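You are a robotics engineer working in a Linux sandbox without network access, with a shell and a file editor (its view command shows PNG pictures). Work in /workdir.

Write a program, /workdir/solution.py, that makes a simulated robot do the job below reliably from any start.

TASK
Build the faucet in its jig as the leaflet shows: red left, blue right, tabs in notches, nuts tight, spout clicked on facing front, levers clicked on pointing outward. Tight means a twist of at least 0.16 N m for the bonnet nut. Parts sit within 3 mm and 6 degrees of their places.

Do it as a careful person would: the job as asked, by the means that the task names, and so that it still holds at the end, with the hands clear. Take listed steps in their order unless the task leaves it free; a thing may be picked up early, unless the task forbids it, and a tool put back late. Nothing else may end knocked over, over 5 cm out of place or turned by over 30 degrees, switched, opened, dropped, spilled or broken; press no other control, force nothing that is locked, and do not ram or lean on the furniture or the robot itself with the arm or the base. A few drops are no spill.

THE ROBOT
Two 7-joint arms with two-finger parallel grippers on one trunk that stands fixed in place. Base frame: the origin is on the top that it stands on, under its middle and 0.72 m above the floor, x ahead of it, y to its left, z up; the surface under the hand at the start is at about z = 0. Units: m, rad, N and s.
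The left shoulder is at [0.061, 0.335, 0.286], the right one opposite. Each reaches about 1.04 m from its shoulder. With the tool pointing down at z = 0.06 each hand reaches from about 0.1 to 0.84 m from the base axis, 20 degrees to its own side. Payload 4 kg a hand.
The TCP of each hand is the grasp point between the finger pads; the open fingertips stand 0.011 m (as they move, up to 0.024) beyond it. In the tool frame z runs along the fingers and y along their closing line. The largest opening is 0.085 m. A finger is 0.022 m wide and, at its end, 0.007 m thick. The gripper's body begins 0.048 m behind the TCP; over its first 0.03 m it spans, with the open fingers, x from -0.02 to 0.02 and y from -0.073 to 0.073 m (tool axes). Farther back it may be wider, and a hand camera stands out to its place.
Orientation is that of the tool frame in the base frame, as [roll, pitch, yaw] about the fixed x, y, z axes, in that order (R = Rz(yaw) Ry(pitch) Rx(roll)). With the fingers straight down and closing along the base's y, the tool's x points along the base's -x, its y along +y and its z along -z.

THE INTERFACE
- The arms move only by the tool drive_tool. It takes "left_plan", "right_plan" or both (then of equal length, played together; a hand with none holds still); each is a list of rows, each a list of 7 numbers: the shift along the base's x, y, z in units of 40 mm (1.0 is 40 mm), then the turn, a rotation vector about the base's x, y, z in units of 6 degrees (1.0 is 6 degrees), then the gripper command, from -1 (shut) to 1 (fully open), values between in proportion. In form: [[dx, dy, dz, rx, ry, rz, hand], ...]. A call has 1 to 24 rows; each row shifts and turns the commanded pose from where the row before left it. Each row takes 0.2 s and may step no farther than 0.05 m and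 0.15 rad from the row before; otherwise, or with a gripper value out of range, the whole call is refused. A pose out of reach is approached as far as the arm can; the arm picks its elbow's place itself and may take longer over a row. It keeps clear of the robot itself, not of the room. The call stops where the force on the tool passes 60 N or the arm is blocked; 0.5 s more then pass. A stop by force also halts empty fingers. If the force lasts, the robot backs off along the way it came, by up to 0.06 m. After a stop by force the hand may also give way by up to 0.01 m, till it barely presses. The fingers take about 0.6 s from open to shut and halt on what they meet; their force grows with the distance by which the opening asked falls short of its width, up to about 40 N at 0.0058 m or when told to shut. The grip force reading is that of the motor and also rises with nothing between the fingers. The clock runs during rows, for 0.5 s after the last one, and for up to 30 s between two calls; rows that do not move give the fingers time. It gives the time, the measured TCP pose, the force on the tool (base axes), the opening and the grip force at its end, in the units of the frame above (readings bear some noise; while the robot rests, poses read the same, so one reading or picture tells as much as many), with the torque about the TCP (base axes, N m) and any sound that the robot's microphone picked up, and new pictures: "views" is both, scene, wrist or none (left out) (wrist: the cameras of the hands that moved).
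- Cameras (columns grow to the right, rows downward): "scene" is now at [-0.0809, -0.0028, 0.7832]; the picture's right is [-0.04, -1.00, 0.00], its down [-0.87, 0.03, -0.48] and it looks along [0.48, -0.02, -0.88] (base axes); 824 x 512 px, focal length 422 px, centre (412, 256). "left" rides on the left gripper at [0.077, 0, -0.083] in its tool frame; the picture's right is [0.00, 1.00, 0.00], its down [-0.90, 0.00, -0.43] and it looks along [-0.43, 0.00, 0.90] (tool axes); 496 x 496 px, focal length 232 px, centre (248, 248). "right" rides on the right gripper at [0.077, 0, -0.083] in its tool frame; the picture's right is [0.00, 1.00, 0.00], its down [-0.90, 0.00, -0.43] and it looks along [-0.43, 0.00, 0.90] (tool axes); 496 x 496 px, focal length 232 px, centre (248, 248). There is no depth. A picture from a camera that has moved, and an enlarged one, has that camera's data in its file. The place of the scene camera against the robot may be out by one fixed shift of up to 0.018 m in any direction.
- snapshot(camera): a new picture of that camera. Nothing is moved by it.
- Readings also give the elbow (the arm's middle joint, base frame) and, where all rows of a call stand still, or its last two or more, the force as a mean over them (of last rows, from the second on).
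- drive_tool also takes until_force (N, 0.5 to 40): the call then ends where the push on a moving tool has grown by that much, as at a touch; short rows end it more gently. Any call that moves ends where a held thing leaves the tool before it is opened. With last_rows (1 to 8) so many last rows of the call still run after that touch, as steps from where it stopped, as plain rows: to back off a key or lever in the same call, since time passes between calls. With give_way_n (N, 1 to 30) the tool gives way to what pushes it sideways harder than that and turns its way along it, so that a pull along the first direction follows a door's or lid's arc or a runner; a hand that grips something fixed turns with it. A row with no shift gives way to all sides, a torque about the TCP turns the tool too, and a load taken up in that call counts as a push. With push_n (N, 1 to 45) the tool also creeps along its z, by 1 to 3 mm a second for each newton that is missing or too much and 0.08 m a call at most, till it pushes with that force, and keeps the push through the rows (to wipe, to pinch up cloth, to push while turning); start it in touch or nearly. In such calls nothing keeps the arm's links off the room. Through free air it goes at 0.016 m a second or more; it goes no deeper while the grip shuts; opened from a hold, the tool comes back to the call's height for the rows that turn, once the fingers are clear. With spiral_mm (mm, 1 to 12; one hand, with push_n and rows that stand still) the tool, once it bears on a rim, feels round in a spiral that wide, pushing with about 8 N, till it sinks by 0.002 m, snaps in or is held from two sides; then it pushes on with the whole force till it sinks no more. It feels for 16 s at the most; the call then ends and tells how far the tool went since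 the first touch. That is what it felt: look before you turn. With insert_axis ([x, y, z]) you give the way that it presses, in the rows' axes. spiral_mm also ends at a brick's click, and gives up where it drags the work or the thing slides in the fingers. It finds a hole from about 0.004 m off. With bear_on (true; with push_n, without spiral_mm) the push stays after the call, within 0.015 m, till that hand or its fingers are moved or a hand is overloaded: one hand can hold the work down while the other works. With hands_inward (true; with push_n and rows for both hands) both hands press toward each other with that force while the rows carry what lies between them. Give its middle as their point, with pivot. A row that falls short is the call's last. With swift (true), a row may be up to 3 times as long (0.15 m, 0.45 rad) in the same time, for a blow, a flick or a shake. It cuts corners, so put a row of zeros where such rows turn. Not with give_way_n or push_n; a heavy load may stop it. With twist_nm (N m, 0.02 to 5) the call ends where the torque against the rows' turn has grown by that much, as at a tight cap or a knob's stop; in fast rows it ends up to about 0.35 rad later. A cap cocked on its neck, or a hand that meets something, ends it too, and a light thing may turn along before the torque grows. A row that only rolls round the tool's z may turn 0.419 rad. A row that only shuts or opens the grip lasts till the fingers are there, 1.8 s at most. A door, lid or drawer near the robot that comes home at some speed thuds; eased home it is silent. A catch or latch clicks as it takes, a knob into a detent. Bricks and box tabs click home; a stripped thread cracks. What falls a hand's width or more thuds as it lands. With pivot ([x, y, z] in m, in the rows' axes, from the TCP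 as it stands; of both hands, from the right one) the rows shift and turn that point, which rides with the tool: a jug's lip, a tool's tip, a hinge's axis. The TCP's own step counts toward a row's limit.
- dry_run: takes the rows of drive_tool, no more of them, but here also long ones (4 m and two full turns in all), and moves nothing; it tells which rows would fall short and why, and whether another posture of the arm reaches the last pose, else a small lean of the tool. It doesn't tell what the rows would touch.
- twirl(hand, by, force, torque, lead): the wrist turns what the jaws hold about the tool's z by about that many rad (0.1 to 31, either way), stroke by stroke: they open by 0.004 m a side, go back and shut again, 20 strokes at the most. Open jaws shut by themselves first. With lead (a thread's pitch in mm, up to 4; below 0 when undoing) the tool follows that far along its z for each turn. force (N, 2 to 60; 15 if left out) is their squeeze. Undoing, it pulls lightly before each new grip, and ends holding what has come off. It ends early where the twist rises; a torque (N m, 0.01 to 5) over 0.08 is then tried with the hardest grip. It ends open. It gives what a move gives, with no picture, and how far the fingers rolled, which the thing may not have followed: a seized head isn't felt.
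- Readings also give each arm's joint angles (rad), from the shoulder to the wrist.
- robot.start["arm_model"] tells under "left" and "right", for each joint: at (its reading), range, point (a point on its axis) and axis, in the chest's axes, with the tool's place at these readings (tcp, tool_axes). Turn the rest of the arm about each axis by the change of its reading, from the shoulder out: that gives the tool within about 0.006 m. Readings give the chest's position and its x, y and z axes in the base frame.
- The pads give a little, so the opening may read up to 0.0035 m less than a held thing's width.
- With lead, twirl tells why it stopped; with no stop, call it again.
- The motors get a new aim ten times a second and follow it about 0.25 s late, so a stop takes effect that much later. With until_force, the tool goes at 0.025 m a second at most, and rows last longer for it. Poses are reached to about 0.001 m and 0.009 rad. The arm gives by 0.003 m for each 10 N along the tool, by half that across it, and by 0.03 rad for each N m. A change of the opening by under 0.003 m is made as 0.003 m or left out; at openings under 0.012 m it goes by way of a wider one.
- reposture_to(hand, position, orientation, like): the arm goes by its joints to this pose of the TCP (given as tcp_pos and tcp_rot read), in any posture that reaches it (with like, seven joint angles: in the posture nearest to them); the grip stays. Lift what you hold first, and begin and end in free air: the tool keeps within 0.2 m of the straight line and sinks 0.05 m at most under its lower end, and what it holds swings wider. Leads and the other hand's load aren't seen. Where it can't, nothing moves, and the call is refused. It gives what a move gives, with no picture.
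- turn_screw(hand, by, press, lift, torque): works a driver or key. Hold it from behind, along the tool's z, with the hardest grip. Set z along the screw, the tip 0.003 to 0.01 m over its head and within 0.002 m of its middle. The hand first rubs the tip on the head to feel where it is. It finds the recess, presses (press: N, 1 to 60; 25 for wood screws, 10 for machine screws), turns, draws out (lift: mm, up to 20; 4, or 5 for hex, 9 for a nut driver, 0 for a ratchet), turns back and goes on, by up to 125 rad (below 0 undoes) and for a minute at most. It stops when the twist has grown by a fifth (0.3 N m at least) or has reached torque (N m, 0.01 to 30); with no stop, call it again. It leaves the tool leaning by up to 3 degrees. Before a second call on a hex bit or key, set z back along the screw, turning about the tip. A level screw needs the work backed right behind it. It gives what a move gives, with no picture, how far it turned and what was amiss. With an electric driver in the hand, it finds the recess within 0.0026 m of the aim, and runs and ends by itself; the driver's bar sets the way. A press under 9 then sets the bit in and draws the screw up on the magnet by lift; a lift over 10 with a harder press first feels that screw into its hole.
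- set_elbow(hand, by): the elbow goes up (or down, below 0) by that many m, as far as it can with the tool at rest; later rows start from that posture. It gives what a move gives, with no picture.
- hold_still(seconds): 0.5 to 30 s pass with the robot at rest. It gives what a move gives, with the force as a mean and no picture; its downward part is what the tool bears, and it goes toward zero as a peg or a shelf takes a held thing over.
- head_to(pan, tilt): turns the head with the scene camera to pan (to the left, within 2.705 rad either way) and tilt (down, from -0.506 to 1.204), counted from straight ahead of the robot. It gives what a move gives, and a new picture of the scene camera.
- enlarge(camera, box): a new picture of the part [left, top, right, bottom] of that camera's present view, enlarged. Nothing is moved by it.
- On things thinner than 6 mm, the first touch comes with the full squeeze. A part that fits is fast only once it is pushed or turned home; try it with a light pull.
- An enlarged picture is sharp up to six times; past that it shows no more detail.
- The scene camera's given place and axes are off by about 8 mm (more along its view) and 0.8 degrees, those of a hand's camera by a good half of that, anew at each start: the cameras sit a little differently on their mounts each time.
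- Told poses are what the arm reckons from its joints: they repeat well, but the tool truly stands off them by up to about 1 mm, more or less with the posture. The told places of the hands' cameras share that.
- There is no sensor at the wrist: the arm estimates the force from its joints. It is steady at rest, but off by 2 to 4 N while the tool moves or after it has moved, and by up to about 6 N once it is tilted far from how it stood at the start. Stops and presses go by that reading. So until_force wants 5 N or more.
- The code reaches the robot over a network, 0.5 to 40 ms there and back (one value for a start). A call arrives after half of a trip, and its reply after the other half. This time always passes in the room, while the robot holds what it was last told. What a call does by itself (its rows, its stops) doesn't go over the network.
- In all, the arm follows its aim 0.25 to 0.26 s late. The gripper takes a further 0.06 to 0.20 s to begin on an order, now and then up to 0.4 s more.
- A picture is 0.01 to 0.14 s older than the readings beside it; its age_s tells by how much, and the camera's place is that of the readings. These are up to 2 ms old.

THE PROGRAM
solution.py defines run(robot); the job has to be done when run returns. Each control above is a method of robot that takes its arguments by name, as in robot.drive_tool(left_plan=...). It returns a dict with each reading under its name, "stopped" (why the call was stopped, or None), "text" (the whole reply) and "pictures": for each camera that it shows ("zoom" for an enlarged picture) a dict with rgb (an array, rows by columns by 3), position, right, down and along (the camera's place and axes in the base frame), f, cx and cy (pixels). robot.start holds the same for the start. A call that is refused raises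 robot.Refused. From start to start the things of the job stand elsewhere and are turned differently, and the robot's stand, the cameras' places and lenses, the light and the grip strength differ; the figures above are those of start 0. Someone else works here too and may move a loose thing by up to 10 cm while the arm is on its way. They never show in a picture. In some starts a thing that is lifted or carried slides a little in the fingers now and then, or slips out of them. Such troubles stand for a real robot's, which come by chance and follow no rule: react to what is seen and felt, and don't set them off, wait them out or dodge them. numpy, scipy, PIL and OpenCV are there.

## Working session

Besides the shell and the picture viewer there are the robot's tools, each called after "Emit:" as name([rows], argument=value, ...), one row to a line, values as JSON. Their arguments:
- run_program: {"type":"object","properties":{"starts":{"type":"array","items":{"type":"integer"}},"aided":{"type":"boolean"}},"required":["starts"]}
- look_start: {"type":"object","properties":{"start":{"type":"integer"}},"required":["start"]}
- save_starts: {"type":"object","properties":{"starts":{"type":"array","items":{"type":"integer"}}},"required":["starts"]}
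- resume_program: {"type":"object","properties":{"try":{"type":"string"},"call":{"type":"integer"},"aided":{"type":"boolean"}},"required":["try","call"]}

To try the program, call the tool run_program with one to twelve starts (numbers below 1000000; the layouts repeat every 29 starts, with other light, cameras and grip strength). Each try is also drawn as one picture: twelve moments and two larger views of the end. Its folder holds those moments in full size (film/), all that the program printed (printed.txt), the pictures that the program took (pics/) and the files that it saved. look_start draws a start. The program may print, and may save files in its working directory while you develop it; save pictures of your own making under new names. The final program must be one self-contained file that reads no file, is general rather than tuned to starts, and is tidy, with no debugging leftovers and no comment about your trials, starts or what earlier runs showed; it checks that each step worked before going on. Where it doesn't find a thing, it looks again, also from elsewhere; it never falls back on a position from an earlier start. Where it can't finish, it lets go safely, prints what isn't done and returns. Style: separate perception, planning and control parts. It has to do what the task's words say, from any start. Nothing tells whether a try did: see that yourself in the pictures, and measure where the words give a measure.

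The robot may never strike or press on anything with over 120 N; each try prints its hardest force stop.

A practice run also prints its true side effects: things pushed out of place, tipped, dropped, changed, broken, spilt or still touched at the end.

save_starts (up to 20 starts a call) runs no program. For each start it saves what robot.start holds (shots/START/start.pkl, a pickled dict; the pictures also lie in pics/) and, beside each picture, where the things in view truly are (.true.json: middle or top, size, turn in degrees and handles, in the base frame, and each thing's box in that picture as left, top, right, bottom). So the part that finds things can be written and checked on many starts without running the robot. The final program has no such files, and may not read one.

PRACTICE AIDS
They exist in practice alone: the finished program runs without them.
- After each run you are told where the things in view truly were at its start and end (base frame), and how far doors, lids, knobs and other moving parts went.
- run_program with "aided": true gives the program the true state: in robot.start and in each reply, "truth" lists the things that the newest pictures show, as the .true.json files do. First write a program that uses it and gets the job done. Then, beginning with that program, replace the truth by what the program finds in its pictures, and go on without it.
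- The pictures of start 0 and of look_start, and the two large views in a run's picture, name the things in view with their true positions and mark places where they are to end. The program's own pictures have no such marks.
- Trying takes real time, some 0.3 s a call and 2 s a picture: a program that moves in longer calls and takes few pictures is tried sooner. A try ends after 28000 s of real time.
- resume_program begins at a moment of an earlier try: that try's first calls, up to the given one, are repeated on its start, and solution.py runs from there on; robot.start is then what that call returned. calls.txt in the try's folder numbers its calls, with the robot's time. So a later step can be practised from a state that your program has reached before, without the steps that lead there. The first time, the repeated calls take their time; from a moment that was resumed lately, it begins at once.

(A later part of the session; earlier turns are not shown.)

```bash
cd /workdir; cat src/c_perception.py
```

```text
# ======================================================================================
# Perception: the shapes are searched for in pictures, then fitted to the edges there.
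# ======================================================================================

LEAST_QUALITY = 0.28     # a fit that scores less is not taken for the part


class Lens:
    """What is learnt about a camera: how it sits on its mount, and its colour cast."""

    def __init__(self):
        self.offset = np.eye(4)
        self.gains = np.ones(3, np.float32)


class View:
    """A picture with its camera's data. `hand` is the gripper that may hide things in it."""

    def __init__(self, picture, lens, hand=None):
        self.rgb, self.lens, self.hand = picture['rgb'], lens, hand
        self.told = shift(*np.multiply(picture['position'], 1000))
        self.told[:3, :3] = np.transpose([picture['right'], picture['down'], picture['along']])
        self.focal = picture['f']
        self.centre = np.array([picture['cx'], picture['cy']]) - 0.5

    @property
    def pose(self):
        return self.told @ self.lens.offset

    @property
    def eye(self):
        return self.pose[:3, 3]

    def project(self, points):
        local = apply(inverse(self.pose), points)
        return self.focal * local[..., :2] / np.maximum(local[..., 2:], 1) + self.centre

    def covers(self, points, margin=2):
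        pixels = self.project(points)
        return ((pixels > margin) & (pixels < np.array(self.rgb.shape[1::-1]) - 1 - margin)).all(-1)

    def on_level(self, pixels, height):
        """Where the rays through these pixels reach that height."""
        flat = (np.asarray(pixels) - self.centre) / self.focal
        rays = flat @ self.pose[:3, :2].T + self.pose[:3, 2]
        return self.eye + rays * (height - self.eye[2]) / np.minimum(rays[..., 2:], -1e-3)

    def pixel_size(self, point):
        return apply(inverse(self.pose), point)[2] / self.focal

    def reduced(self, factor):
        """This view with coarser pixels."""
        if factor <= 1:
            return self
        view = View.__new__(View)
        view.lens, view.hand, view.told = self.lens, self.hand, self.told
        view.rgb = cv2.resize(self.rgb, None, fx=1 / factor, fy=1 / factor, interpolation=cv2.INTER_AREA)
        view.focal, view.centre = self.focal / factor, (self.centre + 0.5) / factor - 0.5
        return view

    def gradients(self):
        """Products xx, xy and yy of the relative colour gradient."""
        image = cv2.GaussianBlur(np.log(self.rgb.astype(np.float32) + 25), (0, 0), 0.8)
        gx, gy = (cv2.Scharr(image, -1, *order, scale=1 / 32) for order in ((1, 0), (0, 1)))
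        return np.dstack([(gx * gx).mean(2), (gx * gy).mean(2), (gy * gy).mean(2)])

    def materials(self):
        """For each material, how well each pixel fits it."""
        image = cv2.GaussianBlur(self.rgb.astype(np.float32), (0, 0), 0.6) * self.lens.gains + 6
        red, green, blue = np.moveaxis(image, 2, 0)
        warmth = (red - blue) / (red + blue)
        level = cv2.resize(image.max(2), (16, 16), interpolation=cv2.INTER_AREA)
        level = image.max(2) / np.percentile(level, 25)
        maps = np.zeros((9,) + red.shape, np.float32)
        maps[RED] = ramp(red / green, 1.7, 2.1) * ramp(green / blue, 1.9, 1.6)
        maps[BLUE] = ramp(warmth, -0.1, -0.22)
        maps[BRASS] = ramp(green / blue, 1.6, 2.05) * ramp(red / green, 2.6, 2.0)
        maps[WHITE] = ramp(level, 1.15, 1.6) * ramp(image.min(2), 135, 180) * ramp(warmth, 0.15, 0.1)
        maps[DARK] = ramp(level, 0.8, 0.5)
        maps[STEEL] = np.maximum(ramp(warmth, 0.03, 0.08), maps[WHITE]) * ramp(warmth, 0.26, 0.20)
        maps[MAT] = ramp(np.abs(warmth), 0.16, 0.08) * ramp(image.max(2), 200, 160)
        maps[WOOD] = ramp(warmth, 0.1, 0.2)
        return maps


def sample(image, pixels):
    pixels = np.asarray(pixels, np.float32)
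    if not pixels.size:
        return np.zeros(pixels.shape[:-1] + image.shape[2:], image.dtype)
    return cv2.remap(image, pixels[..., 0], pixels[..., 1], cv2.INTER_LINEAR)


def edge_strength(gradients, nx, ny):
    """The gradient across an edge with this normal, less that along it."""
    xx, xy, yy = np.moveaxis(gradients, -1, 0)
    across = xx * nx * nx + 2 * xy * nx * ny + yy * ny * ny
    return np.sqrt(np.maximum(across - 2 * (xx + yy - across), 0))


def saturate(strength, half):
    return strength ** 2 / (strength ** 2 + half ** 2)


def pick_evenly(weights, count):
    """Indices drawn evenly by weight, and the weight that each stands for."""
    total = np.cumsum(weights)
    if not len(total) or total[-1] <= 0:
        return np.zeros(0, int), np.zeros(0)
    drawn = np.searchsorted(total, (np.arange(count) + (np.arange(count) * 0.618) % 1) * total[-1] / count)
    index, times = np.unique(drawn, return_counts=True)
    return index, times * total[-1] / count


def in_sight(points, view, blockers):
    seen = view.covers(points)
    for thing in [*blockers, *([view.hand] if view.hand else [])]:
        seen[seen] = ~thing.hides(points[seen], view.eye)
    return seen


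class Outline:
    """The edges of a thing that a view should show: points of its frame, normals and weights."""

    def __init__(self, thing, view, blockers=(), count=300):
        edges = thing.shape.edges
        eye = apply(inverse(thing.pose), view.eye)
        rays = unit(edges[:, :3] - eye)
        first, second = dot(edges[:, 6:9], rays) < 0, dot(edges[:, 10:13], rays) < 0
        rim = first != second
        keep = rim | (first & thing.shape.creases)
        edges, rays, rim = edges[keep], rays[keep], rim[keep]
        normals = np.cross(edges[:, 3:6], rays)
        lengths = np.linalg.norm(normals, axis=1)
        smooth = ~thing.shape.creases[keep]
        normals[smooth] = edges[smooth, 6:9] + edges[smooth, 10:13]
        facing = np.maximum(dot(edges[:, 6:9], unit(UP @ thing.pose[:3, :3] - rays)),
                            dot(edges[:, 10:13], unit(UP @ thing.pose[:3, :3] - rays)))
        steel = (edges[:, 9] == STEEL) & (edges[:, 13] == STEEL)
        clarity = np.where(steel & (facing < 0.7), 0.4, 1.0)
        clarity[~rim & (dot(edges[:, 6:9], edges[:, 10:13]) > 0.6) & (edges[:, 9] == edges[:, 13])] *= 0.5
        index, weights = pick_evenly(lengths * clarity, count)
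        points = apply(thing.pose, edges[index, :3])
        seen = ~thing.hides(points, view.eye)
        self.whole = weights[seen].sum()
        seen[seen] = in_sight(points[seen], view, blockers)
        index = index[seen]
        self.points, self.weights, self.normals = edges[index, :3], weights[seen], unit(normals[index])

    def in_picture(self, pose, view):
        """Pixels of the points, and the edges' normals there."""
        pixels = view.project(apply(pose, self.points))
        rays = unit(self.points - apply(inverse(pose), view.eye))
        along = view.project(apply(pose, self.points + 0.1 * np.cross(self.normals, rays))) - pixels
        return pixels, unit(along[:, ::-1] * [1, -1])


def edge_offsets(view, pixels, normals, reach):
    """For each point: how far along its normal a picture edge lies, and how sure that is."""
    steps = np.arange(-np.ceil(2.5 * reach) - 1, np.ceil(2.5 * reach) + 2)
    profile = edge_strength(sample(view.gradients, pixels[:, None] + steps[:, None] * normals[:, None]),
                            normals[:, :1], normals[:, 1:])
    before, peak, after = profile[:, :-2], profile[:, 1:-1], profile[:, 2:]
    offsets = steps[1:-1] + 0.5 * (after - before) / np.maximum(2 * peak - before - after, 1e-6)
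    votes = ((peak > before) & (peak >= after)) * saturate(peak, 0.025)
    votes = votes * np.exp(-0.5 * np.minimum(np.abs(offsets) / reach, 10) ** 2)
    total = votes.sum(1)
    return (votes * offsets).sum(1) / (total + 1e-9), total / (total + 0.15), votes.max(1)


def fit(thing, views, spread, blockers=(), start=2.0, axes=np.eye(4), lens=None, landmark=False):
    """Move a thing till its outline lies on the edges in the views; tell what share was met.

    spread gives the prior's widths for three shifts and three turns along the given axes, and
    start how far off the outline may be. With a lens, its offset on the mount is fitted too.
    The size is left a little free, so that a blurred edge is not taken for a change of depth.
    Two views may each slip a little, as the arm is not just where it says; a landmark sets them right.
    """
    pivot = placed(axes, thing.middle)
    local, first_offset = inverse(pivot) @ thing.pose, lens.offset if lens else None
    pair = [(view, view.centre, view.pixel_size(thing.middle)) for view in views if len(views) == 2]
    widths = np.r_[spread, 0.15, [5, 5, 5, 0.7, 0.7, 0.7] if lens else [0.5, 0.5] * len(pair)]
    change = np.zeros(len(widths))

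    def put(values):
        size = np.diag([1 + values[6] / thing.shape.radius] * 3 + [1])
        thing.pose = pivot @ shift(*values[:3]) @ turn(*values[3:6]) @ size @ local
        if lens:
            lens.offset = first_offset @ shift(*values[7:10]) @ turn(*values[10:])
        for (view, centre, pixel), slip in zip(pair, values[7:].reshape(-1, 2)):
            view.centre = centre + slip / pixel

    for reach in np.geomspace(start, 0.3, 4):
        drawn = [(view, Outline(thing, view, blockers)) for view in views]
        outlines = [(view, outline) for view, outline in drawn if len(outline.points) > 5]
        for _ in range(4 if outlines else 0):
            seen = [outline.in_picture(thing.pose, view) for view, outline in outlines]
            offsets, weights, slopes = [], [], []
            for (view, outline), (pixels, normals) in zip(outlines, seen):
                width = max(reach / view.pixel_size(thing.middle), 1.0)
                offset, sure, _ = edge_offsets(view, pixels, normals, width)
                offsets.append(offset)
                weights.append(sure * outline.weights / 4 / width ** 2)
            for probe in np.eye(len(widths)) * 0.05:
                put(change + probe)
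                slopes.append(np.concatenate([
                    dot(view.project(apply(thing.pose, outline.points)) - pixels, normals) / 0.05
                    for (view, outline), (pixels, normals) in zip(outlines, seen)]))
            offsets, weights, slopes = np.concatenate(offsets), np.concatenate(weights), np.array(slopes)
            change = change + np.linalg.solve(slopes * weights @ slopes.T + np.diag(widths ** -2.0),
                                              slopes @ (weights * offsets) - change / widths ** 2)
            put(change)
    share = support(thing, drawn, 0 if lens else 0.4)
    change[6:7 if lens or landmark else None] = 0
    put(change)
    return share


def support(thing, outlines, least_shown=0.4):
    """The share of a thing's outline that lies on picture edges; less, if little of it is in sight.

    The direction in which the share is least counts, so that a long straight edge fools nothing.
    """
    met, total, angles = 0.0, 1e-6, np.radians(around(12, 180))
    for view, outline in outlines:
        pixels, normals = outline.in_picture(thing.pose, view)
        votes = edge_offsets(view, pixels, normals, max(0.4 / view.pixel_size(thing.middle), 1.0))[2]
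        facing = outline.weights[:, None] * (normals @ [np.cos(angles), np.sin(angles)]) ** 2
        met += outline.weights.sum() * np.min(votes @ facing / (facing.sum(0) + 1e-3))
        total += outline.weights.sum()
    return met / max(total, least_shown * sum(outline.whole for _, outline in outlines))


class Skin:
    """The faces of a thing that a view should show, with their materials."""

    def __init__(self, thing, view, blockers=(), count=40):
        faces = thing.shape.faces
        rays = unit(faces[:, :3] - apply(inverse(thing.pose), view.eye))
        areas, normals = -dot(faces[:, 3:6], rays), unit(faces[:, 3:6])
        mirrored = (rays - 2 * dot(rays, normals)[:, None] * normals) @ thing.pose[2, :3]
        areas = np.maximum(areas, 0) * ((faces[:, 6] != STEEL) | (mirrored > 0.3))
        drawn = [pick_evenly(areas * (faces[:, 6] == material), count) for material in range(PLAIN + 1, WOOD + 1)]
        index, weights = (np.concatenate(column) for column in zip(*drawn))
        seen = in_sight(apply(thing.pose, faces[index, :3]), view, [thing, *blockers])
        self.points, self.weights = faces[index[seen], :3], weights[seen]
        self.materials = faces[index[seen], 6].astype(int)


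class Evidence:
    """A view at a coarser scale, as maps of materials and of edges in eight directions."""
    PAD = 60

    def __init__(self, view, point, pixel):
        self.view = view.reduced(pixel / view.pixel_size(point))
        edges = [saturate(edge_strength(self.view.gradients, np.cos(a), np.sin(a)), 0.035)
                 for a in np.radians(around(8, 180), dtype=np.float32)]
        edges = [cv2.GaussianBlur(edge, (0, 0), 0.9) for edge in edges]
        self.maps = np.pad(np.r_[self.view.materials(), edges], ((0, 0), (self.PAD,) * 2, (self.PAD,) * 2))

    def read(self, channels, pixels, moves):
        """Map values at the pixels (rows) for each move of all of them (columns)."""
        _, height, width = self.maps.shape
        moves = np.round(np.clip(moves, -self.PAD, self.PAD)).astype(int) @ [1, width]
        cells = np.round(pixels + self.PAD).astype(int) @ [1, width] + channels * height * width
        return self.maps.take(cells[:, None] + moves, mode='clip')


def likeness(thing, evidence, moves, blockers=()):
    """How well edges and materials match for each move of a thing, each from 0 to 1."""
    edge_sum, edge_weight = np.zeros(len(moves)), 1e-6
    skin_sum, skin_weight = np.zeros((WOOD + 1, len(moves))), np.zeros(WOOD + 1)
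    for item in evidence:
        view = item.view
        steps = view.project(thing.middle + moves) - view.project(thing.middle)
        outline, skin = Outline(thing, view, blockers, 110), Skin(thing, view, blockers, 30)
        pixels, normals = outline.in_picture(thing.pose, view)
        channels = WOOD + 1 + np.round(heading(normals) / 22.5).astype(int) % 8
        edge_sum += outline.weights.astype(np.float32) @ item.read(channels, pixels, steps)
        edge_weight += outline.weights.sum()
        shares = (skin.materials == np.arange(WOOD + 1)[:, None]) * skin.weights
        skin_sum += shares.astype(np.float32) @ item.read(
            skin.materials, view.project(apply(thing.pose, skin.points)), steps)
        skin_weight += shares.sum(1)
    say = np.minimum(skin_weight / (40 * len(evidence)), 1)
    say[[DARK, STEEL]] *= 0.5
    matches = 0.1 + 0.9 * skin_sum / (skin_weight[:, None] + 1e-6)
    return edge_sum / edge_weight, np.exp((say @ np.log(matches) + 0.1 * np.log(0.5)) / (say.sum() + 0.1))


def search(shape, poses, evidence, moves, by_colour=True, blockers=()):
    """Try each pose with each move; give the poses' best places as things, best first."""
    found = []
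    for pose in poses:
        edges, skin = likeness(Thing(shape, pose), evidence, moves, blockers)
        scores = edges * skin ** by_colour
        found.append((scores.max(), Thing(shape, shift(*moves[scores.argmax()]) @ pose)))
    return [thing for _, thing in sorted(found, key=lambda item: -item[0])]


def grid(radius, step, heights=(0,)):
    """Moves that fill a disc, at each of some heights."""
    line = np.arange(-(radius // step), radius // step + 1) * step
    moves = np.array(list(itertools.product(line, line, heights)), float)
    return moves[np.hypot(moves[:, 0], moves[:, 1]) <= radius]


def overlap(first, second, depth=1.8):
    """Whether two things would stand in each other by more than that depth."""
    apart = np.linalg.norm(first.middle - second.middle)
    if apart > first.shape.radius + second.shape.radius:
        return False
    if apart + abs(first.shape.radius - second.shape.radius) < 4:
        return True
    return sum(np.sum(a.distance(b.points, 0.0) < -depth) for a, b in ((first, second), (second, first))) > 14


def quality(thing, views, blockers=()):
    """How well a thing shows in the views just where it is said to be, from 0 to 1."""
    evidence = [Evidence(view, thing.middle, 0.5) for view in views]
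    skin = likeness(thing, evidence, np.zeros((1, 3)), blockers)[1][0]
    return np.sqrt(skin) * support(thing, [(view, Outline(thing, view, blockers)) for view in views])


def could_lie(world, thing, others, leeway):
    """Whether a thing would rest on something and stand in nothing, give or take."""
    if world.is_on_post(thing.pose):
        return True
    others, points = [other for other in others if other is not world.leaflet], thing.points
    gap = min(np.min(points[:, 2] - world.floor(points)), *(other.distance(points).min() for other in others))
    return gap < 3 * leeway and not any(overlap(thing, other, leeway) for other in others)


def locate(world, kind, views, poses, radius, heights, others):
    """The best fit of a kind of part near the poses and among the other things, as (quality, part)."""
    if not views:
        return 0.0, None
    pixel = max(0.6, kind.shape.radius / 50)
    heights, depth = (heights, 3) if len(views) > 1 else ([0], 0.5)
    evidence = [Evidence(view, apply(poses[0], kind.shape.middle), pixel) for view in views]
    found = search(kind.shape, poses, evidence, grid(radius, max(1.5 * pixel, radius / 12), heights),
                   blockers=others if radius < 5 else ())
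    best = 0.0, None
    for thing in itertools.islice((t for t in found[:10] if could_lie(world, t, others, 3.5)), 3):
        part = Part(kind, thing.pose)
        share = fit(part, views, [3, 3, depth, 6, 6, 10], others, start=2.5 * pixel)
        if lean(part.pose) < 10:
            upright = Part(kind, placed(levelled(part.pose), 0))
            upright.pose[:3, 3] = part.middle - upright.middle
            upright_share = fit(upright, views, [2, 2, depth, 0.05, 0.05, 5], others, start=1.0)
            if upright_share > 0.93 * share:
                part, share = upright, upright_share
        share *= np.sqrt(likeness(part, evidence, np.zeros((1, 3)), others)[1][0])
        if share > best[0] and could_lie(world, part, others, 2):
            best = share, part
    return best


def find_board(world, views, radius, yaws, pixel):
    """Search for the board with its jig round its present pose; tell how well it matches."""
    kit = joined(world.board, world.fixtures, world.body)
    evidence = [Evidence(view, kit.middle, pixel) for view in views]
    kit = search(kit.shape, [kit.pose @ turn(z=yaw) for yaw in yaws], evidence, grid(radius, 1.5 * pixel))[0]
    fit(kit, views, [10, 10, 0.01, 0.01, 0.01, 3], start=2 * pixel)
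    world.put_board(kit.pose)
    return likeness(kit, evidence, np.zeros((1, 3)))[1][0]


def balance_colours(world, views):
    """Set the lens's gains so that the mat is grey."""
    spots = apply(world.board.pose, grid(340, 15) + [0, 0, MAT_TOP])
    spots = spots[world.floor(spots) > 0]
    colours = np.concatenate([sample(view.rgb, view.project(spots)[None])[0][view.covers(spots)] for view in views]) + 1.0
    views[0].lens.gains = (1 / np.median(colours / colours.mean(1, keepdims=True), axis=0)).astype(np.float32)


def calibrate(world, close_views, wide_views):
    """Fit the camera's offset on its mount together with the body, then the board; tell how well."""
    lens, body = close_views[0].lens, world.body
    rows, moves = [], []
    for view in close_views:
        found = search(body.shape, [body.pose], [Evidence(view, body.middle, 0.8)], grid(24, 1.2))[0]
        ray = body.middle - view.eye
        rows.append(np.c_[np.eye(2), -np.c_[np.eye(2), -ray[:2] / ray[2]] @ view.pose[:3, :3]])
        moves.append((found.middle - body.middle)[:2])
    rows, moves = np.concatenate(rows), np.concatenate(moves)
    errors = np.linalg.solve(rows.T @ rows + 0.02 * np.eye(5), rows.T @ moves)
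    body.pose, lens.offset = shift(*errors[:2]) @ body.pose, lens.offset @ shift(*errors[2:])
    for start in (3, 1):
        share = fit(body, close_views + wide_views, [3, 3, 0.3, 0.05, 0.05, 2], start=start, lens=lens)
    world.put_board(levelled(placed(body.pose, body.pose[:3, 3] * [1, 1, 0])) @ inverse(JIG), with_body=False)
    board = joined(world.board, world.fixtures)
    fit(board, wide_views, [2, 2, 0.01, 0.01, 0.01, 1.5], [body], start=4)
    world.put_board(board.pose, with_body=False)
    return share


def unexplained(view, world, found, on_fixtures):
    """A mask of the pixels that show none of the known things, nor the board's rim.

    With on_fixtures, only the outline of the jig and the holders is left out.
    """
    mask = np.ones(view.rgb.shape[:2], np.uint8)
    for thing in [*world.things(but=world.fixtures if on_fixtures else None), *found, view.hand]:
        for (solid, _), cloud in zip(thing.shape.pieces, thing.shape.clouds):
            cloud = apply(thing.pose, cloud).reshape(solid.grid.shape)
            for piece in [cloud[:, k:k + 5] for k in range(0, cloud.shape[1] - 1, 4)] if solid.half else [cloud]:
                piece = piece[(piece - view.eye) @ view.pose[:3, 2] > 45]
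                if len(piece) > 2:
                    cv2.fillConvexPoly(mask, cv2.convexHull(view.project(piece).astype(np.int32)), 0)
    for thing in (world.board, world.fixtures):
        edges = thing.shape.edges[thing.shape.creases]
        ends = apply(thing.pose, edges[:, None, :3] + edges[:, None, 3:6] * [[-0.5], [0.5]])
        cv2.polylines(mask, view.project(ends[view.covers(ends).any(1)]).astype(np.int32), False, 0, 2)
    return cv2.erode(mask, np.ones((5, 5), np.uint8))


def leads(world, colour, views, masks, count, level=28):
    """The places on the table at which the views show most of a colour that no known thing accounts for.

    Steel mirrors what is round it, so for steel any edge counts.
    """
    corners = np.concatenate([view.on_level(np.array([[0, 0], [0, 1], [1, 0], [1, 1]]) * view.rgb.shape[1::-1], level)
                              for view in views])
    low, high = np.clip([corners.min(0), corners.max(0)], [-200, -550, 0], [950, 550, 0])
    cells = np.dstack([*np.meshgrid(np.arange(low[0], high[0], 1.5), np.arange(low[1], high[1], 1.5))])
    cells = np.dstack([cells, np.full(cells.shape[:2], level)])
    total, seen = np.zeros(cells.shape[:2], np.float32), np.full(cells.shape[:2], 0.3, np.float32)
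    for view, mask in zip(views, masks):
        if colour == STEEL:
            signs = ramp(np.sqrt(view.gradients[..., 0] + view.gradients[..., 2]), 0.03, 0.09)
        else:
            signs = view.materials()[colour]
        total += sample(signs * mask, view.project(cells))
        seen += view.covers(cells)
    strength = cv2.GaussianBlur(total / seen, (0, 0), 7 if colour == STEEL else 4)
    strength *= (np.abs(apply(inverse(world.board.pose), cells)[..., :2] - [0, -90]) < [425, 250]).all(-1)
    places = []
    while len(places) < count and strength.max() > 0.03:
        place = cells.reshape(-1, 3)[strength.argmax()]
        strength[np.linalg.norm(cells - place, axis=2) < 26] = 0
        places.append(place)
    return places


def best_pair(views, point):
    """Of the views that show a point, the two that show it best and from different sides."""
    def badness(view):
        return np.linalg.norm(view.eye - point) / 300 + (not view.covers(point, 35)) + 2 * view.hand.hides(point[None], view.eye)[0]
    views = sorted([view for view in views if view.covers(point)], key=badness)
    return views[:1] + sorted(views[1:], key=lambda view: badness(view) + max(
        0, 1 - angle_between(view.eye - point, views[0].eye - point) / 20))[:1]


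def still_there(world, views, part):
    """Whether wide views show a part where it was last seen, as far as they can tell."""
    pair = best_pair(views, part.middle)
    share, _ = locate(world, part.kind, pair, [part.pose], 2, [0], world.things(but=part))
    return not pair or share > 0.8 * LEAST_QUALITY


def spot_parts(world, views, wanted, fallen=False):
    """Find the wanted kinds of part in wide views; give those found.

    The board's holders are looked at first. With `fallen`, the parts may lie in any attitude,
    with their colour hidden, and on the jig too.
    """
    wanted, found = list(wanted), []

    def accept(candidates):
        for share, part in sorted(candidates, key=lambda item: -item[0]):
            if share > LEAST_QUALITY and part.kind in wanted and not any(
                    overlap(part, other) for other in found + [p for p in world.phantoms if p.kind is part.kind]):
                found.append(part)
                wanted.remove(part.kind)

    def in_holder(kind, holder):
        pose = world.board.pose @ holder
        pair = best_pair(views, apply(pose, kind.shape.middle))
        share, part = locate(world, kind, pair, [pose], 2, [0], world.things())
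        return (share, part) if part and np.linalg.norm(part.pose[:3, 3] - pose[:3, 3]) < 4 else (0, None)

    def at_lead(kind, place):
        poses = [world.resting(kind.shape, attitude, place) for attitude in kind.rests + kind.tumbles * fallen]
        on_jig = fallen and world.fixtures.distance(place[None])[0] < 15
        return locate(world, kind, best_pair(views, place), poses, 6 + 0.6 * kind.shape.radius,
                      np.arange(-12, 65 if on_jig else 13, 4), world.things() + found)

    accept([in_holder(kind, holder) for kind in dict.fromkeys(wanted) for holder in kind.holders])
    for colours in ((RED, BLUE, BRASS, WHITE), (STEEL,), (STEEL,)):
        masks = [unexplained(view, world, found, fallen) for view in views] if wanted else []
        candidates = []
        for colour in colours:
            sought = [kind for kind in wanted if kind.colour == colour or fallen and colour == STEEL]
            count = len(sought) + 1 + (colour == STEEL) + fallen
            candidates += [at_lead(kind, place) for place in (leads(world, colour, views, masks, count) if sought else ())
                           for kind in dict.fromkeys(sought)]
        accept(candidates)
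    return found


def refit_body(world, views, but=None):
    """Fit the body with what is mounted on it, as it can shift a little in the jig."""
    faucet = joined(world.body, *[part for part in world.mounted if part is not but])
    others = [thing for thing in [*world.loose, but] if thing]
    share = fit(faucet, views, [1, 1, 0.1, 0.02, 0.02, 0.7], others, start=1.5, landmark=True)
    world.put_body(faucet.pose)
    return share


def fit_in_hand(part, view, width):
    """Fit a held part, which may have slid, swung or spun between the pads; tell how well it shows.

    Only edges count, since the hand's shadow changes the colours.
    """
    tool, expected = view.hand.pose, part.pose
    share = fit(part, [view], [0.7, 0.3, 1.2, 1.0, 2.5, 1.5], start=1.2, axes=tool)
    pinch = tool @ shift(z=fingertip(width) - 8)
    poses = [pinch @ turn(y=swing) @ inverse(pinch) @ expected for swing in np.arange(-45.5, 46, 3.5)]
    poses += [expected @ turn(z=spin) for spin in np.arange(-18, 19, 4)]
    moves = np.array(list(itertools.product(np.arange(-3, 3.1, 0.75), [0], np.arange(-9, 15, 0.75))))
    evidence = [Evidence(view, part.middle, 0.4)]
    for slid in search(part.shape, poses, evidence, moves @ tool[:3, :3].T, by_colour=False)[:3]:
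        slid_share = fit(slid, [view], [1.5, 0.3, 3, 1.0, 4, 3], start=1.0, axes=tool) - 0.05
        if slid_share > share:
            part.pose, share = slid.pose, slid_share
    return share
```

```bash
cd /workdir; cat src/d_planning.py
```

```text
# ======================================================================================
# Planning: the leaflet's steps, grasps, viewpoints and routes.
# ======================================================================================

DOWN = np.diag([-1.0, 1.0, -1.0, 1.0])      # the tool with its fingers straight down
BACK_OFF = 45.0                             # the hand comes in from this far along its own axis
LIFT = 30.0                                 # and takes a part straight up by this much


@dataclass(eq=False)
class Place:
    """Where a part belongs on the body. Heights count from where it is home."""
    name: str
    kind: Kind
    home: np.ndarray       # its pose in the body's frame
    entry: float           # above this height it is free of what it goes on
    engaged: float         # below this height it has found its way
    period: float = 0      # it may be turned by multiples of this; at will, if 0
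    finish: str = ''       # 'press' home, press till it goes 'click', or 'screw' tight
    push: float = 0        # the force with which the fingers that hold it may push it on, N

    def poses(self, world):
        spins = around(round(360 / self.period)) if self.period else around(24)
        return [world.body.pose @ self.home @ turn(z=spin) for spin in spins]

    def error(self, world, pose):
        """How far a pose is off: sideways, in height, leaning, and turned."""
        local = inverse(world.body.pose @ self.home) @ pose
        centre = apply(local, self.kind.shape.middle * UP) - self.kind.shape.middle * UP
        turned = wrap(heading(levelled(local)[:3, 0]), self.period) if self.period else 0.0
        return np.hypot(*centre[:2]), centre[2], lean(local), turned

    def nearest(self, world, pose):
        """The home pose that is least turned from a pose."""
        home = world.body.pose @ self.home
        spin = heading(levelled(inverse(home) @ pose)[:3, 0])
        return home @ turn(z=spin - self.error(world, pose)[3])

    def holds(self, world, pose):
        sideways, height, leaning, _ = self.error(world, pose)
        return sideways < 6 and -4 < height < self.engaged + 1.5 and leaning < 12

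    def is_met(self, world, pose):
        sideways, height, leaning, turned = self.error(world, pose)
        highest = 1.5 if self.finish == 'press' else 2.4
        return sideways < 3 and -3.5 < height < highest and leaning < 6 and abs(turned) < 5


def leaflet_places(kinds):
    """The places in the order of the leaflet's steps."""
    def one(name, kind, home, **details):
        return [Place(name, kinds[kind], home, **details)]

    def pair(kind, height, spins=(0, 0), **details):
        return [Place(f'{side} {kind.split()[-1]}', kinds[kind.format(colour)],
                      shift(x, 0, height) @ turn(z=spin), **details)
                for side, colour, x, spin in zip(('left', 'right'), ('red', 'blue'), (-SEAT_X, SEAT_X), spins)]
    return (pair('{} cartridge', DECK_TOP, (90, 90), entry=26, engaged=21, period=180, finish='press', push=50)
            + pair('ring', 90, entry=34, engaged=8)
            + pair('nut', 81, entry=43, engaged=8.5, finish='screw')
            + one('collar', 'collar', shift(0, 0, DECK_TOP), entry=40, engaged=5)
            + pair('bell', DECK_TOP, entry=60, engaged=4)
            + one('lift rod', 'rod', shift(0, GUIDE_Y, DECK_TOP), entry=24, engaged=6)
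            + one('spout', 'spout', shift(0, 0, 86) @ turn(z=-90), entry=18, engaged=7, period=360,
                  finish='click', push=50)
            + pair('{} lever', 112.5, (180, 0), entry=12, engaged=5, period=360, finish='click'))


def to_state(pose, near):
    """A tool pose as position, swing of its axis from straight down, and twist near a value."""
    swing = unit(np.cross(-UP, pose[:3, 2])) * angle_between(pose[:3, 2], -UP)
    twist = heading((turn(*-swing) @ pose @ DOWN)[:3, 0])
    return np.r_[pose[:3, 3], swing[:2], near + wrap(twist - near)]


def to_pose(state):
    return shift(*state[:3]) @ turn(*state[3:5]) @ turn(z=state[5]) @ DOWN


class Reach:
    """Which tool poses an arm takes with ease."""
    NEAREST = 248          # the least span from shoulder to wrist
    MOST_ROLL = 173

    def __init__(self, start, hand):
        model = start['arm_model'][hand]
        joints = np.array(model['point']) * 1000
        self.side = 1 if hand == 'left' else -1
        self.shoulder = joints[1] @ start['chest axes'] + np.array(start['chest position']) * 1000
        self.upper, self.lower = np.linalg.norm(joints[[3, 5]] - joints[[1, 3]], axis=1)
        self.wrist = np.linalg.norm(np.array(model['tcp']) * 1000 - joints[5])

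    def arm_line(self, pose):
        return pose[:3, 3] - self.wrist * pose[:3, 2] - self.shoulder

    def state(self, pose, last_joint=0.0):
        """The state of a pose, on the branch of twist that goes with that angle of the last joint."""
        return to_state(pose, heading(self.arm_line(pose)) + self.side * (180 - last_joint))

    def roll(self, state):
        """About how far the last joint is from its middle."""
        return state[5] - heading(self.arm_line(to_pose(state))) - self.side * 180

    def swivel(self, pose, elbow):
        """How far the elbow has swung outward from its highest place."""
        outward = self.side * unit(np.cross(UP, self.arm_line(pose)))
        upward = self.side * np.cross(unit(self.arm_line(pose)), outward)
        return heading(np.array([upward, outward]) @ (elbow - self.shoulder))

    def strain(self, pose):
        """A cost that grows toward the arm's limits and toward a straight wrist; infinite beyond them."""
        line = self.arm_line(pose)
        span = np.linalg.norm(line)
        slack = self.upper + self.lower - 6 - span
        behind = pose[0, 3] < (-100 if self.side * pose[1, 3] > 30 else 50)
        if slack < 0 or span < self.NEAREST or pose[2, 2] > -0.4 or behind:
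            return np.inf
        along = (span ** 2 + self.upper ** 2 - self.lower ** 2) / (2 * span)
        elbow = along * line / span + np.sqrt(self.upper ** 2 - along ** 2) * unit(UP - line * line[2] / span ** 2)
        forearm, roll = unit(line - elbow), abs(self.roll(self.state(pose)))
        bend = angle_between(forearm, pose[:3, 2])
        droop = heading(np.array([forearm, np.cross(unit(np.cross(UP, line)), forearm)]) @ pose[:3, 2])
        if bend > 114 or droop < -5 or roll > self.MOST_ROLL:
            return np.inf
        return (2 * ramp(slack, 30, 0) + 2 * ramp(bend, 100, 114) + 3 * ramp(droop, 30, 0)
                + 2 * ramp(roll, 125, 160) + 4 * ramp(roll, 155, self.MOST_ROLL) + roll / 400)


@functools.cache
def hand_points(opening):
    """Points on the hand, and the extra room that each wants: none at the fingertips."""
    points = gripper_shape(opening).points
    return points, 6 * ramp(-points[:, 2], 10, 130)


class Obstacles:
    """What the hand and its load must miss, with a box round each solid for a quick first test."""
    AMPLE = 8.0            # more room than this is not measured

    def __init__(self, world, things):
        self.world, self.solids, clouds = world, [], []
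        for thing in things:
            back = inverse(thing.pose)
            self.solids += [(solid, inward @ back) for (solid, _), inward in zip(thing.shape.pieces, thing.shape.inverses)]
            clouds += [apply(thing.pose, cloud) for cloud in thing.shape.clouds]
        self.low = np.array([cloud.min(0) for cloud in clouds]) - 1.5 * self.AMPLE
        self.high = np.array([cloud.max(0) for cloud in clouds]) + 1.5 * self.AMPLE

    def room(self, points, margins=None):
        """The points' least distance from the things, and from the floor."""
        order = np.argsort(points[:, 2])
        points, margins = points[order], np.zeros(len(points)) if margins is None else margins[order]
        counts = np.searchsorted(points[:, 2], self.high[:, 2])
        low, high = np.minimum.accumulate(points)[counts - 1], np.maximum.accumulate(points)[counts - 1]
        gap = self.AMPLE
        for index in np.flatnonzero((counts > 0) & (low < self.high).all(1) & (high > self.low).all(1)):
            (solid, back), count = self.solids[index], counts[index]
            gap = min(gap, np.min(solid.distance(apply(back, points[:count])) - margins[:count]))
        count = np.searchsorted(points[:, 2], points[0, 2] + MAT_TOP + self.AMPLE)
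        return gap, np.min(points[:count, 2] - self.world.floor(points[:count], 2.5) - margins[:count])

    def hand_room(self, tool, opening):
        points, margins = hand_points(round(opening))
        return self.room(apply(tool, points), margins)


@dataclass(eq=False)
class Grasp:
    shape: Shape
    pose: np.ndarray       # of the tool, in the part's frame
    width: float
    cost: float

    def openings(self):
        """The openings with which the fingers get round the part, widest first, and the room that they leave it."""
        def room(opening, back):
            return self.shape.distance(apply(self.pose @ shift(z=-back), hand_points(round(opening))[0]), 8.0).min()
        if room(self.width + 2, 0) < -1.5:
            return []
        found = [(opening, room(opening, 8)) for opening in np.clip(self.width + np.array([14, 9, 6]), 14, 85)]
        return [(opening, gap) for opening, gap in found if gap > 0.5]


def access(obstacles, reach, tool, grasp):
    """The cost of the hand's coming to, gripping and leaving a part, and the opening for it."""
    strain = reach.strain(tool) + reach.strain(tool @ shift(z=-BACK_OFF)) / 2
    if strain == np.inf or not grasp.openings:
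        return np.inf, None
    shut, floor = obstacles.hand_room(tool, grasp.width)
    if shut < 0.8 or floor < 0.2:
        return np.inf, None
    shut = min(shut, obstacles.hand_room(shift(z=LIFT) @ tool, grasp.width)[0])
    best, chosen = 0.8, None
    for opening, own in grasp.openings:
        gap = min(shut, own + 1.5)
        for back in (0, 20, BACK_OFF):
            gap = min(gap, obstacles.hand_room(tool @ shift(z=-back), opening)[0]) if gap > best else gap
        if gap > best:
            best, chosen = gap, opening
    if chosen is None:
        return np.inf, None
    tilt = angle_between(tool[:3, 2], -UP)
    return strain + tilt / 40 + 0.35 * max(5 - best, 0) ** 2 + 1.5 * max(2 - floor, 0), chosen


def waist_grasps(part, waist, pitches):
    """The grasps across a waist, with the hand at these angles to its axis."""
    frame, square, extra = (np.eye(4), 0, 0) if waist.crosswise is None else (waist.crosswise, 90, 2 + waist.low / 14)
    level = heading((part.pose @ frame)[2, :3]) if lean(part.pose @ frame) > 8 else 0.0
    spins = waist.spins or {level + spin: 0 for spin in around(24)}
    anchor = min(waist.tip + 10, (max(waist.tip, waist.low) + waist.high) / 2)
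    axis = apply(frame, np.outer(np.linspace(waist.low, waist.high, 30), UP))
    wanted = min(waist.high - max(waist.tip, waist.low), 16)
    for pitch, spin in itertools.product({sign * pitch for pitch in pitches for sign in (1, -1)} - {-180}, spins):
        pose = frame @ shift(z=anchor) @ turn(z=spin) @ turn(y=pitch) @ DOWN
        on_pad = apply(inverse(pose), axis)
        for less in (0, 1.3, 3, 5.5, 8, 10.5) if (part.pose @ pose)[2, 2] < -0.4 else ():
            depth = anchor - waist.tip - less
            covered = np.mean((np.abs(on_pad[:, 0]) < 10.5) & (on_pad[:, 2] < depth - 0.3)) * (waist.high - waist.low)
            if covered > 0.45 * wanted:
                cost = extra + spins[spin] + abs(abs(pitch) - square) / 25 + 4 * max(1 - covered / wanted, 0)
                yield Grasp(part.shape, pose @ shift(z=depth - fingertip(waist.width)), waist.width, cost + 0.12 * less)


def end_grasps(part):
    """The grasps by the two ends of a part that lies."""
    length, level = part.shape.high[2], heading(part.pose[2, :3])
    for sign, roll, depth in itertools.product((1, -1), range(-30, 31, 10), (6, 3.5)):
        pose = shift(z=length / 2) @ turn(z=level + roll) @ turn(y=90) @ turn(z=90 * sign) @ DOWN
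        yield Grasp(part.shape, pose @ shift(z=depth - fingertip(length)), length, 6 + abs(roll) / 20 - depth / 3)


def grasps(part, pitch_limit=None):
    """All the ways to take a part; with a limit, only those that suit for mounting it."""
    kind, pitches = part.kind, (0, 10, 20, 30, 40, 50, 60, 75, 90, 105, 120, 135, 150, 180)
    if pitch_limit is not None:
        return list(waist_grasps(part, kind.waists[0], [pitch for pitch in pitches if pitch <= pitch_limit]))
    found = [grasp for waist in kind.waists for grasp in waist_grasps(part, waist, pitches)]
    return found + list(end_grasps(part) if 70 < lean(part.pose) < 110 and part.shape.high[2] < 80 else ())


@dataclass
class Transfer:
    grasp: Grasp
    opening: float         # of the fingers on the way in
    goal: np.ndarray       # where the part goes
    release: float         # the opening with which it is let go
    cost: float


def plan_transfer(world, reach, part, options, goals_for, allowed=lambda transfer: True):
    """A cheap way to take a part with one of the grasps and to put it at one of that grasp's goals.

    goals_for(grasp) lists them as (cost, pose). The search is best first, with a guess for the
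    costs that have not been worked out yet.
    """
    obstacles, guess, known = Obstacles(world, world.things(but=part)), 0.7, {}

    def access_at(pose, grasp):
        tool = pose @ grasp.pose
        key = (*np.round(tool[:3], 2).flat, grasp.width, len(grasp.openings))
        if key not in known:
            known[key] = access(obstacles, reach, tool, grasp)
        return known[key]

    def stages(grasp):
        """Give ever better estimates of a grasp's cost, and then its transfer."""
        yield grasp.cost + reach.strain(part.pose @ grasp.pose) + 2 * guess, None
        taking, opening = access_at(part.pose, grasp)
        taking += grasp.cost
        yield taking + guess, None
        best = Transfer(grasp, opening, None, 0, np.inf)
        goals = [(cost + reach.strain(goal @ grasp.pose), cost, goal) for cost, goal in goals_for(grasp)]
        for least, cost, goal in sorted(goals, key=lambda item: item[0]):
            if taking + least + guess >= best.cost:
                break
            yield taking + least + guess, None
            leaving, release = access_at(shift(z=2 - min(part.kind.waists[0].tip, 0)) @ goal, grasp)
            if taking + cost + leaving < best.cost:
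                best = Transfer(grasp, opening, goal, release, taking + cost + leaving)
        yield best.cost, best

    queue = sorted((grasp.cost + 2 * guess, index, stages(grasp), None) for index, grasp in enumerate(options))
    refusals = 0
    while queue and queue[0][0] < np.inf and refusals < 20:
        _, index, estimates, transfer = heapq.heappop(queue)
        if transfer is None:
            cost, transfer = next(estimates)
            heapq.heappush(queue, (cost, index, estimates, transfer))
        elif allowed(transfer):
            return transfer
        else:
            refusals += 1
    return None


def free_spots(world, reach, part, count=3):
    """Places on the mat or the table near it with most room round them."""
    spots = apply(world.board.pose, [(x, y, 0) for x in range(-240, 241, 30) for y in (-215, -60, -20, 20, 60)])
    others = [thing.points for thing in world.things(but=part) if thing is not world.leaflet]
    others = np.concatenate(others)[:, :2]
    costs = [-min(np.linalg.norm(others - spot[:2], axis=1).min(), 90)
             + abs(np.linalg.norm(spot[:2] - reach.shoulder[:2]) - 430) / 6 for spot in spots]
    chosen = []
    for spot in spots[np.argsort(costs)]:
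        if len(chosen) < count and all(np.linalg.norm(spot - other) > 80 for other in chosen):
            chosen.append(spot)
    return chosen


def letting_go(world, grasp, attitude, leeway, spots):
    """Goals from which a held part settles in an attitude, at spots given as (cost, place, spin).

    To spare the hand a steep tilt, the part may be askew by the leeway and a little off the floor.
    """
    axis = (attitude @ grasp.pose)[:3, 2]
    askew = np.clip(angle_between(axis, -UP) - 48, 0, leeway)
    pose = placed(turn(*unit(np.cross(axis, -UP)) * askew) @ attitude, 0)
    pose[:3, 3] = -apply(pose, grasp.shape.middle) * [1, 1, 0] - apply(pose, grasp.shape.points)[:, 2].min() * UP
    hand = apply(pose @ grasp.pose, hand_points(round(grasp.width + 6))[0])
    drop = np.clip(-hand[:, 2].min(), 0, leeway / 4)
    return [(cost + askew / 8 + drop / 2, shift(*place[:2], world.floor(place) + drop) @ turn(z=spin) @ pose)
            for cost, place, spin in spots]


def plan_mounting(world, reach, part, place, allowed=lambda transfer: True):
    goals = [(0, pose) for pose in place.poses(world)]
    return plan_transfer(world, reach, part, grasps(part, part.kind.pitch), lambda grasp: goals, allowed)


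def plan_standing(world, reach, part, allowed=lambda transfer: True):
    """Stand a part upright in a free spot."""
    spots = [(rank, place, spin) for rank, place in enumerate(free_spots(world, reach, part)) for spin in around(12)]
    options = [grasp for grasp in grasps(part) if angle_between(grasp.pose[:3, 2], -UP) < 62 + part.kind.steadiness]
    return plan_transfer(world, reach, part, options,
                         lambda grasp: letting_go(world, grasp, np.eye(4), part.kind.steadiness, spots), allowed)


def plan_laying(world, reach, part, then, allowed=lambda transfer: True):
    """Lay a part down in a free spot, so that then() has a plan for it from there."""
    if 70 < lean(part.pose) < 110:
        lying = [placed(part.pose, 0)]
    else:
        lying = [pose for pose in part.kind.tumbles if 80 < lean(pose) < 100]
        lying = list({round(heading(pose[2, :3])): pose for pose in lying}.values())
    first, places, spots = part.pose, free_spots(world, reach, part, 2), [[] for _ in lying]
    for attitude, ranked in zip(lying, spots):
        for (rank, place), spin in itertools.product(enumerate(places), around(8)):
            part.pose = world.resting(part.shape, turn(z=spin) @ attitude, place)
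            onward = then()
            ranked += [(rank + onward.cost, place, spin)] if onward else []
    part.pose = first
    return plan_transfer(world, reach, part, grasps(part), lambda grasp: [
        goal for attitude, ranked in zip(lying, spots) for goal in letting_go(world, grasp, attitude, 30, ranked)],
        allowed)


def plan_step(world, reach, part, place, allowed=lambda transfer: True):
    """The next move toward a part's place, and whether that move mounts it."""
    can_stand = part.kind.steadiness > 0
    direct = plan_mounting(world, reach, part, place, allowed)
    if direct and (direct.cost < 9 or not can_stand or part.staged):
        return direct, True
    standing = plan_standing(world, reach, part, allowed) if can_stand else None
    if direct and (not standing or direct.cost < standing.cost + 3):
        return direct, True
    if standing and (standing.cost < 16 or part.staged):
        return standing, False
    then = (functools.partial(plan_standing, world, reach, part) if can_stand
            else functools.partial(plan_mounting, world, reach, part, place))
    laying = plan_laying(world, reach, part, then, allowed)
    return (laying if laying and (not standing or laying.cost < standing.cost + 8) else standing), False


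def plan_touch(world, reach, part):
    """A pose in which the shut fingers bear on the top of a part's axis."""
    on_axis = part.shape.points[np.hypot(*part.shape.points[:, :2].T) < 3]
    top = apply(part.pose, on_axis[:, 2].max() * UP)
    tools = [to_pose([*top + fingertip(0) * UP, 0, 0, twist]) for twist in around(24)]
    obstacles = Obstacles(world, world.things(but=part))
    costs = [reach.strain(tool) - obstacles.hand_room(shift(z=-4) @ tool, 0)[0] for tool in tools]
    return tools[int(np.argmin(costs))]


def plan_sweep(world, reach, now, round_):
    """Tool poses, aims and radii for pictures of the board and the table round it; each round stands elsewhere."""
    board, stops = world.board.pose, []
    forward, sideways, radius = ((0, 0, 225), (-110, 25, 260), (60, -25, 260))[round_ % 3]
    for x, aim in ((-230, -255), (-140, -195), (-45, -70), (45, 70), (140, 195), (230, 255)):
        tool = board @ shift(x + sideways, forward - 55, 310) @ turn(z=90) @ DOWN
        while reach.strain(tool) > 4 and tool[2, 3] > 150:
            tool[:3, 3] += 8 * unit(np.r_[reach.shoulder[0] + 300, reach.shoulder[1] / 2, 100] - tool[:3, 3])
        stops.append((tool, apply(board, [aim, forward - 75, 0]), radius))
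    return sorted(stops, key=lambda stop: stop[1][0], reverse=bool(now[0, 3] > board[0, 3]))


def plan_views(world, reach, mount, thing, now, radius):
    """Tool poses from which the hand's camera sees a thing from different sides."""
    target, others = thing.middle, world.things(but=thing)
    obstacles = Obstacles(world, [*others, thing])
    facing = apply(thing.pose, thing.shape.points[::max(len(thing.shape.points) // 40, 1)])
    height = max(facing[:, 2].max() + 75, 185)
    tools = np.array([placed(turn(z=twist) @ DOWN, [*target[:2], height] + move)
                      for twist in around(12) for move in grid(240, 48, (0, 60, 120))])
    cameras = tools @ mount
    rays = target - cameras[:, :3, 3]
    local = np.einsum('nij,ni->nj', cameras[:, :3, :3], rays)
    usable = (np.abs(local[:, :2]) + 0.8 * radius < 1.05 * local[:, 2:]).all(1)
    tools, cameras, rays = tools[usable], cameras[usable], rays[usable]
    fixed = (np.linalg.norm(rays, axis=1) / 120 + np.abs(angle_between(rays, -UP) - 20) / 15
             + 2 * ramp(tools[:, 0, 3], 200, 50))
    chosen, taken = [], []
    for _ in range(2):
        costs = fixed + np.linalg.norm(tools[:, :3, 3] - now[:3, 3], axis=1) / 400 + angle_between(tools[:, :3, 0], now[:3, 0]) / 120
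        for ray in taken:
            costs = costs + 6 * ramp(angle_between(rays, ray), 36, 8)
        best = np.inf, None
        for index in np.argsort(costs):
            if costs[index] > best[0] - 0.3:
                break
            cost = costs[index] + reach.strain(tools[index])
            if cost < best[0] and min(obstacles.hand_room(tools[index], 85)) >= Obstacles.AMPLE:
                hidden = np.any([other.hides(facing, cameras[index, :3, 3])
                                 for other in [*others, Thing(gripper_shape(85), tools[index])]], axis=0)
                best = min(best, (cost + 6 * hidden.mean(), index))
        if best[1] is not None:
            now = tools[best[1]]
            chosen.append(now)
            taken.append(rays[best[1]])
    return chosen


def between(first, second, step, angle):
    """States evenly spaced from one to the other, the first left out."""
    count = max(np.linalg.norm(second[:3] - first[:3]) / step, np.linalg.norm(second[3:] - first[3:]) / angle, 1)
    return np.linspace(first, second, int(np.ceil(count)) + 1)[1:]


def scattered_states(reach, *ends):
    """States within reach, strewn round the ends of a route and over the room before the shoulder."""
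    random, states = np.random.default_rng(0), []
    for end in ends:
        spreads = np.repeat([0.4, 1.0], 30)[:, None] * [80, 80, 40, 0, 0, 30]
        states += list(end + [0, 0, 30, 0, 0, 0] + random.normal(0, spreads))
    for x, y, z, roll in random.uniform([0, 0, 150, -150], [450, 260, 320, 150], (60, 4)):
        state = np.array([x, reach.side * y, z, 0, 0, 0])
        states.append(state + np.r_[np.zeros(5), roll - reach.roll(state)])
    return [state for state in states if reach.strain(to_pose(state)) < np.inf]


def shortest_way(states, is_free):
    """Corners from the first state to the second by way of the others. Legs are tested as they come up."""
    lengths = np.linalg.norm(np.array(states)[:, None] - states, axis=2) + 20
    tested = set()
    while True:
        following, way = dijkstra(lengths, indices=1, return_predecessors=True)[1], [0]
        if following[0] < 0:
            return None
        while way[-1] != 1:
            way.append(following[way[-1]])
        for first, second in itertools.pairwise(way):
            if (first, second) not in tested and not is_free([states[first], states[second]]):
                lengths[first, second] = lengths[second, first] = np.inf
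                break
            tested.add((first, second))
        else:
            return [states[index] for index in way]


def plan_route(world, reach, start, goal, opening, part=None, in_hand=None):
    """Corners of a free way from one state to another: up, across and down, or else by a detour."""
    obstacles = Obstacles(world, world.things(but=part))

    def clearance(state):
        tool = to_pose(state)
        load = obstacles.room(apply(tool @ in_hand, part.shape.points)) if part else ()
        return min(*obstacles.hand_room(tool, opening), *load)

    def raised(state, height):
        state = np.r_[state[:2], max(state[2], height), state[3:]]
        while np.linalg.norm(reach.arm_line(to_pose(state))) > reach.upper + reach.lower - 4:
            state[:2] -= 4 * unit(reach.arm_line(to_pose(state))[:2])
        return state

    def is_free(corners, wanted):
        for first, second in itertools.pairwise(corners):
            for state in between(first, second, 12, 7):
                least = min(wanted, *(gap - 1 + np.linalg.norm((state - end) * [1, 1, 0.1, 1, 1, 1]) / 12
                                      for gap, end in ends))
                if (clearance(state) < least or abs(reach.roll(state)) > most_roll
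                        or np.linalg.norm(reach.arm_line(to_pose(state))) < reach.NEAREST - 3):
                    return False
        return True

    def ways(wanted):
        heights = max(start[2], goal[2], 130) + np.arange(0, 240, 30)
        for height in heights:
            yield [start, raised(start, height), raised(goal, height), goal]
        stations = [raised(end, end[2] + lift) for end in (start, goal) for lift in (30, 70, 120)]
        stations += [state for state in scattered_states(reach, start, goal) if clearance(state) >= wanted]
        yield shortest_way([start, goal, *stations], lambda leg: is_free(leg, wanted))

    ends = [(clearance(state), state) for state in (start, goal)]
    most_roll = max(reach.MOST_ROLL, *(abs(reach.roll(state)) + 1 for state in (start, goal)))
    if np.linalg.norm(goal - start) < 25 and is_free([start, goal], 4):
        return [goal]
    for wanted in (7.5, 3):
        for corners in ways(wanted):
            if corners and is_free(corners, wanted):
                return [to for from_, to in itertools.pairwise(corners) if np.linalg.norm(to - from_) > 0.5]
    return None
```

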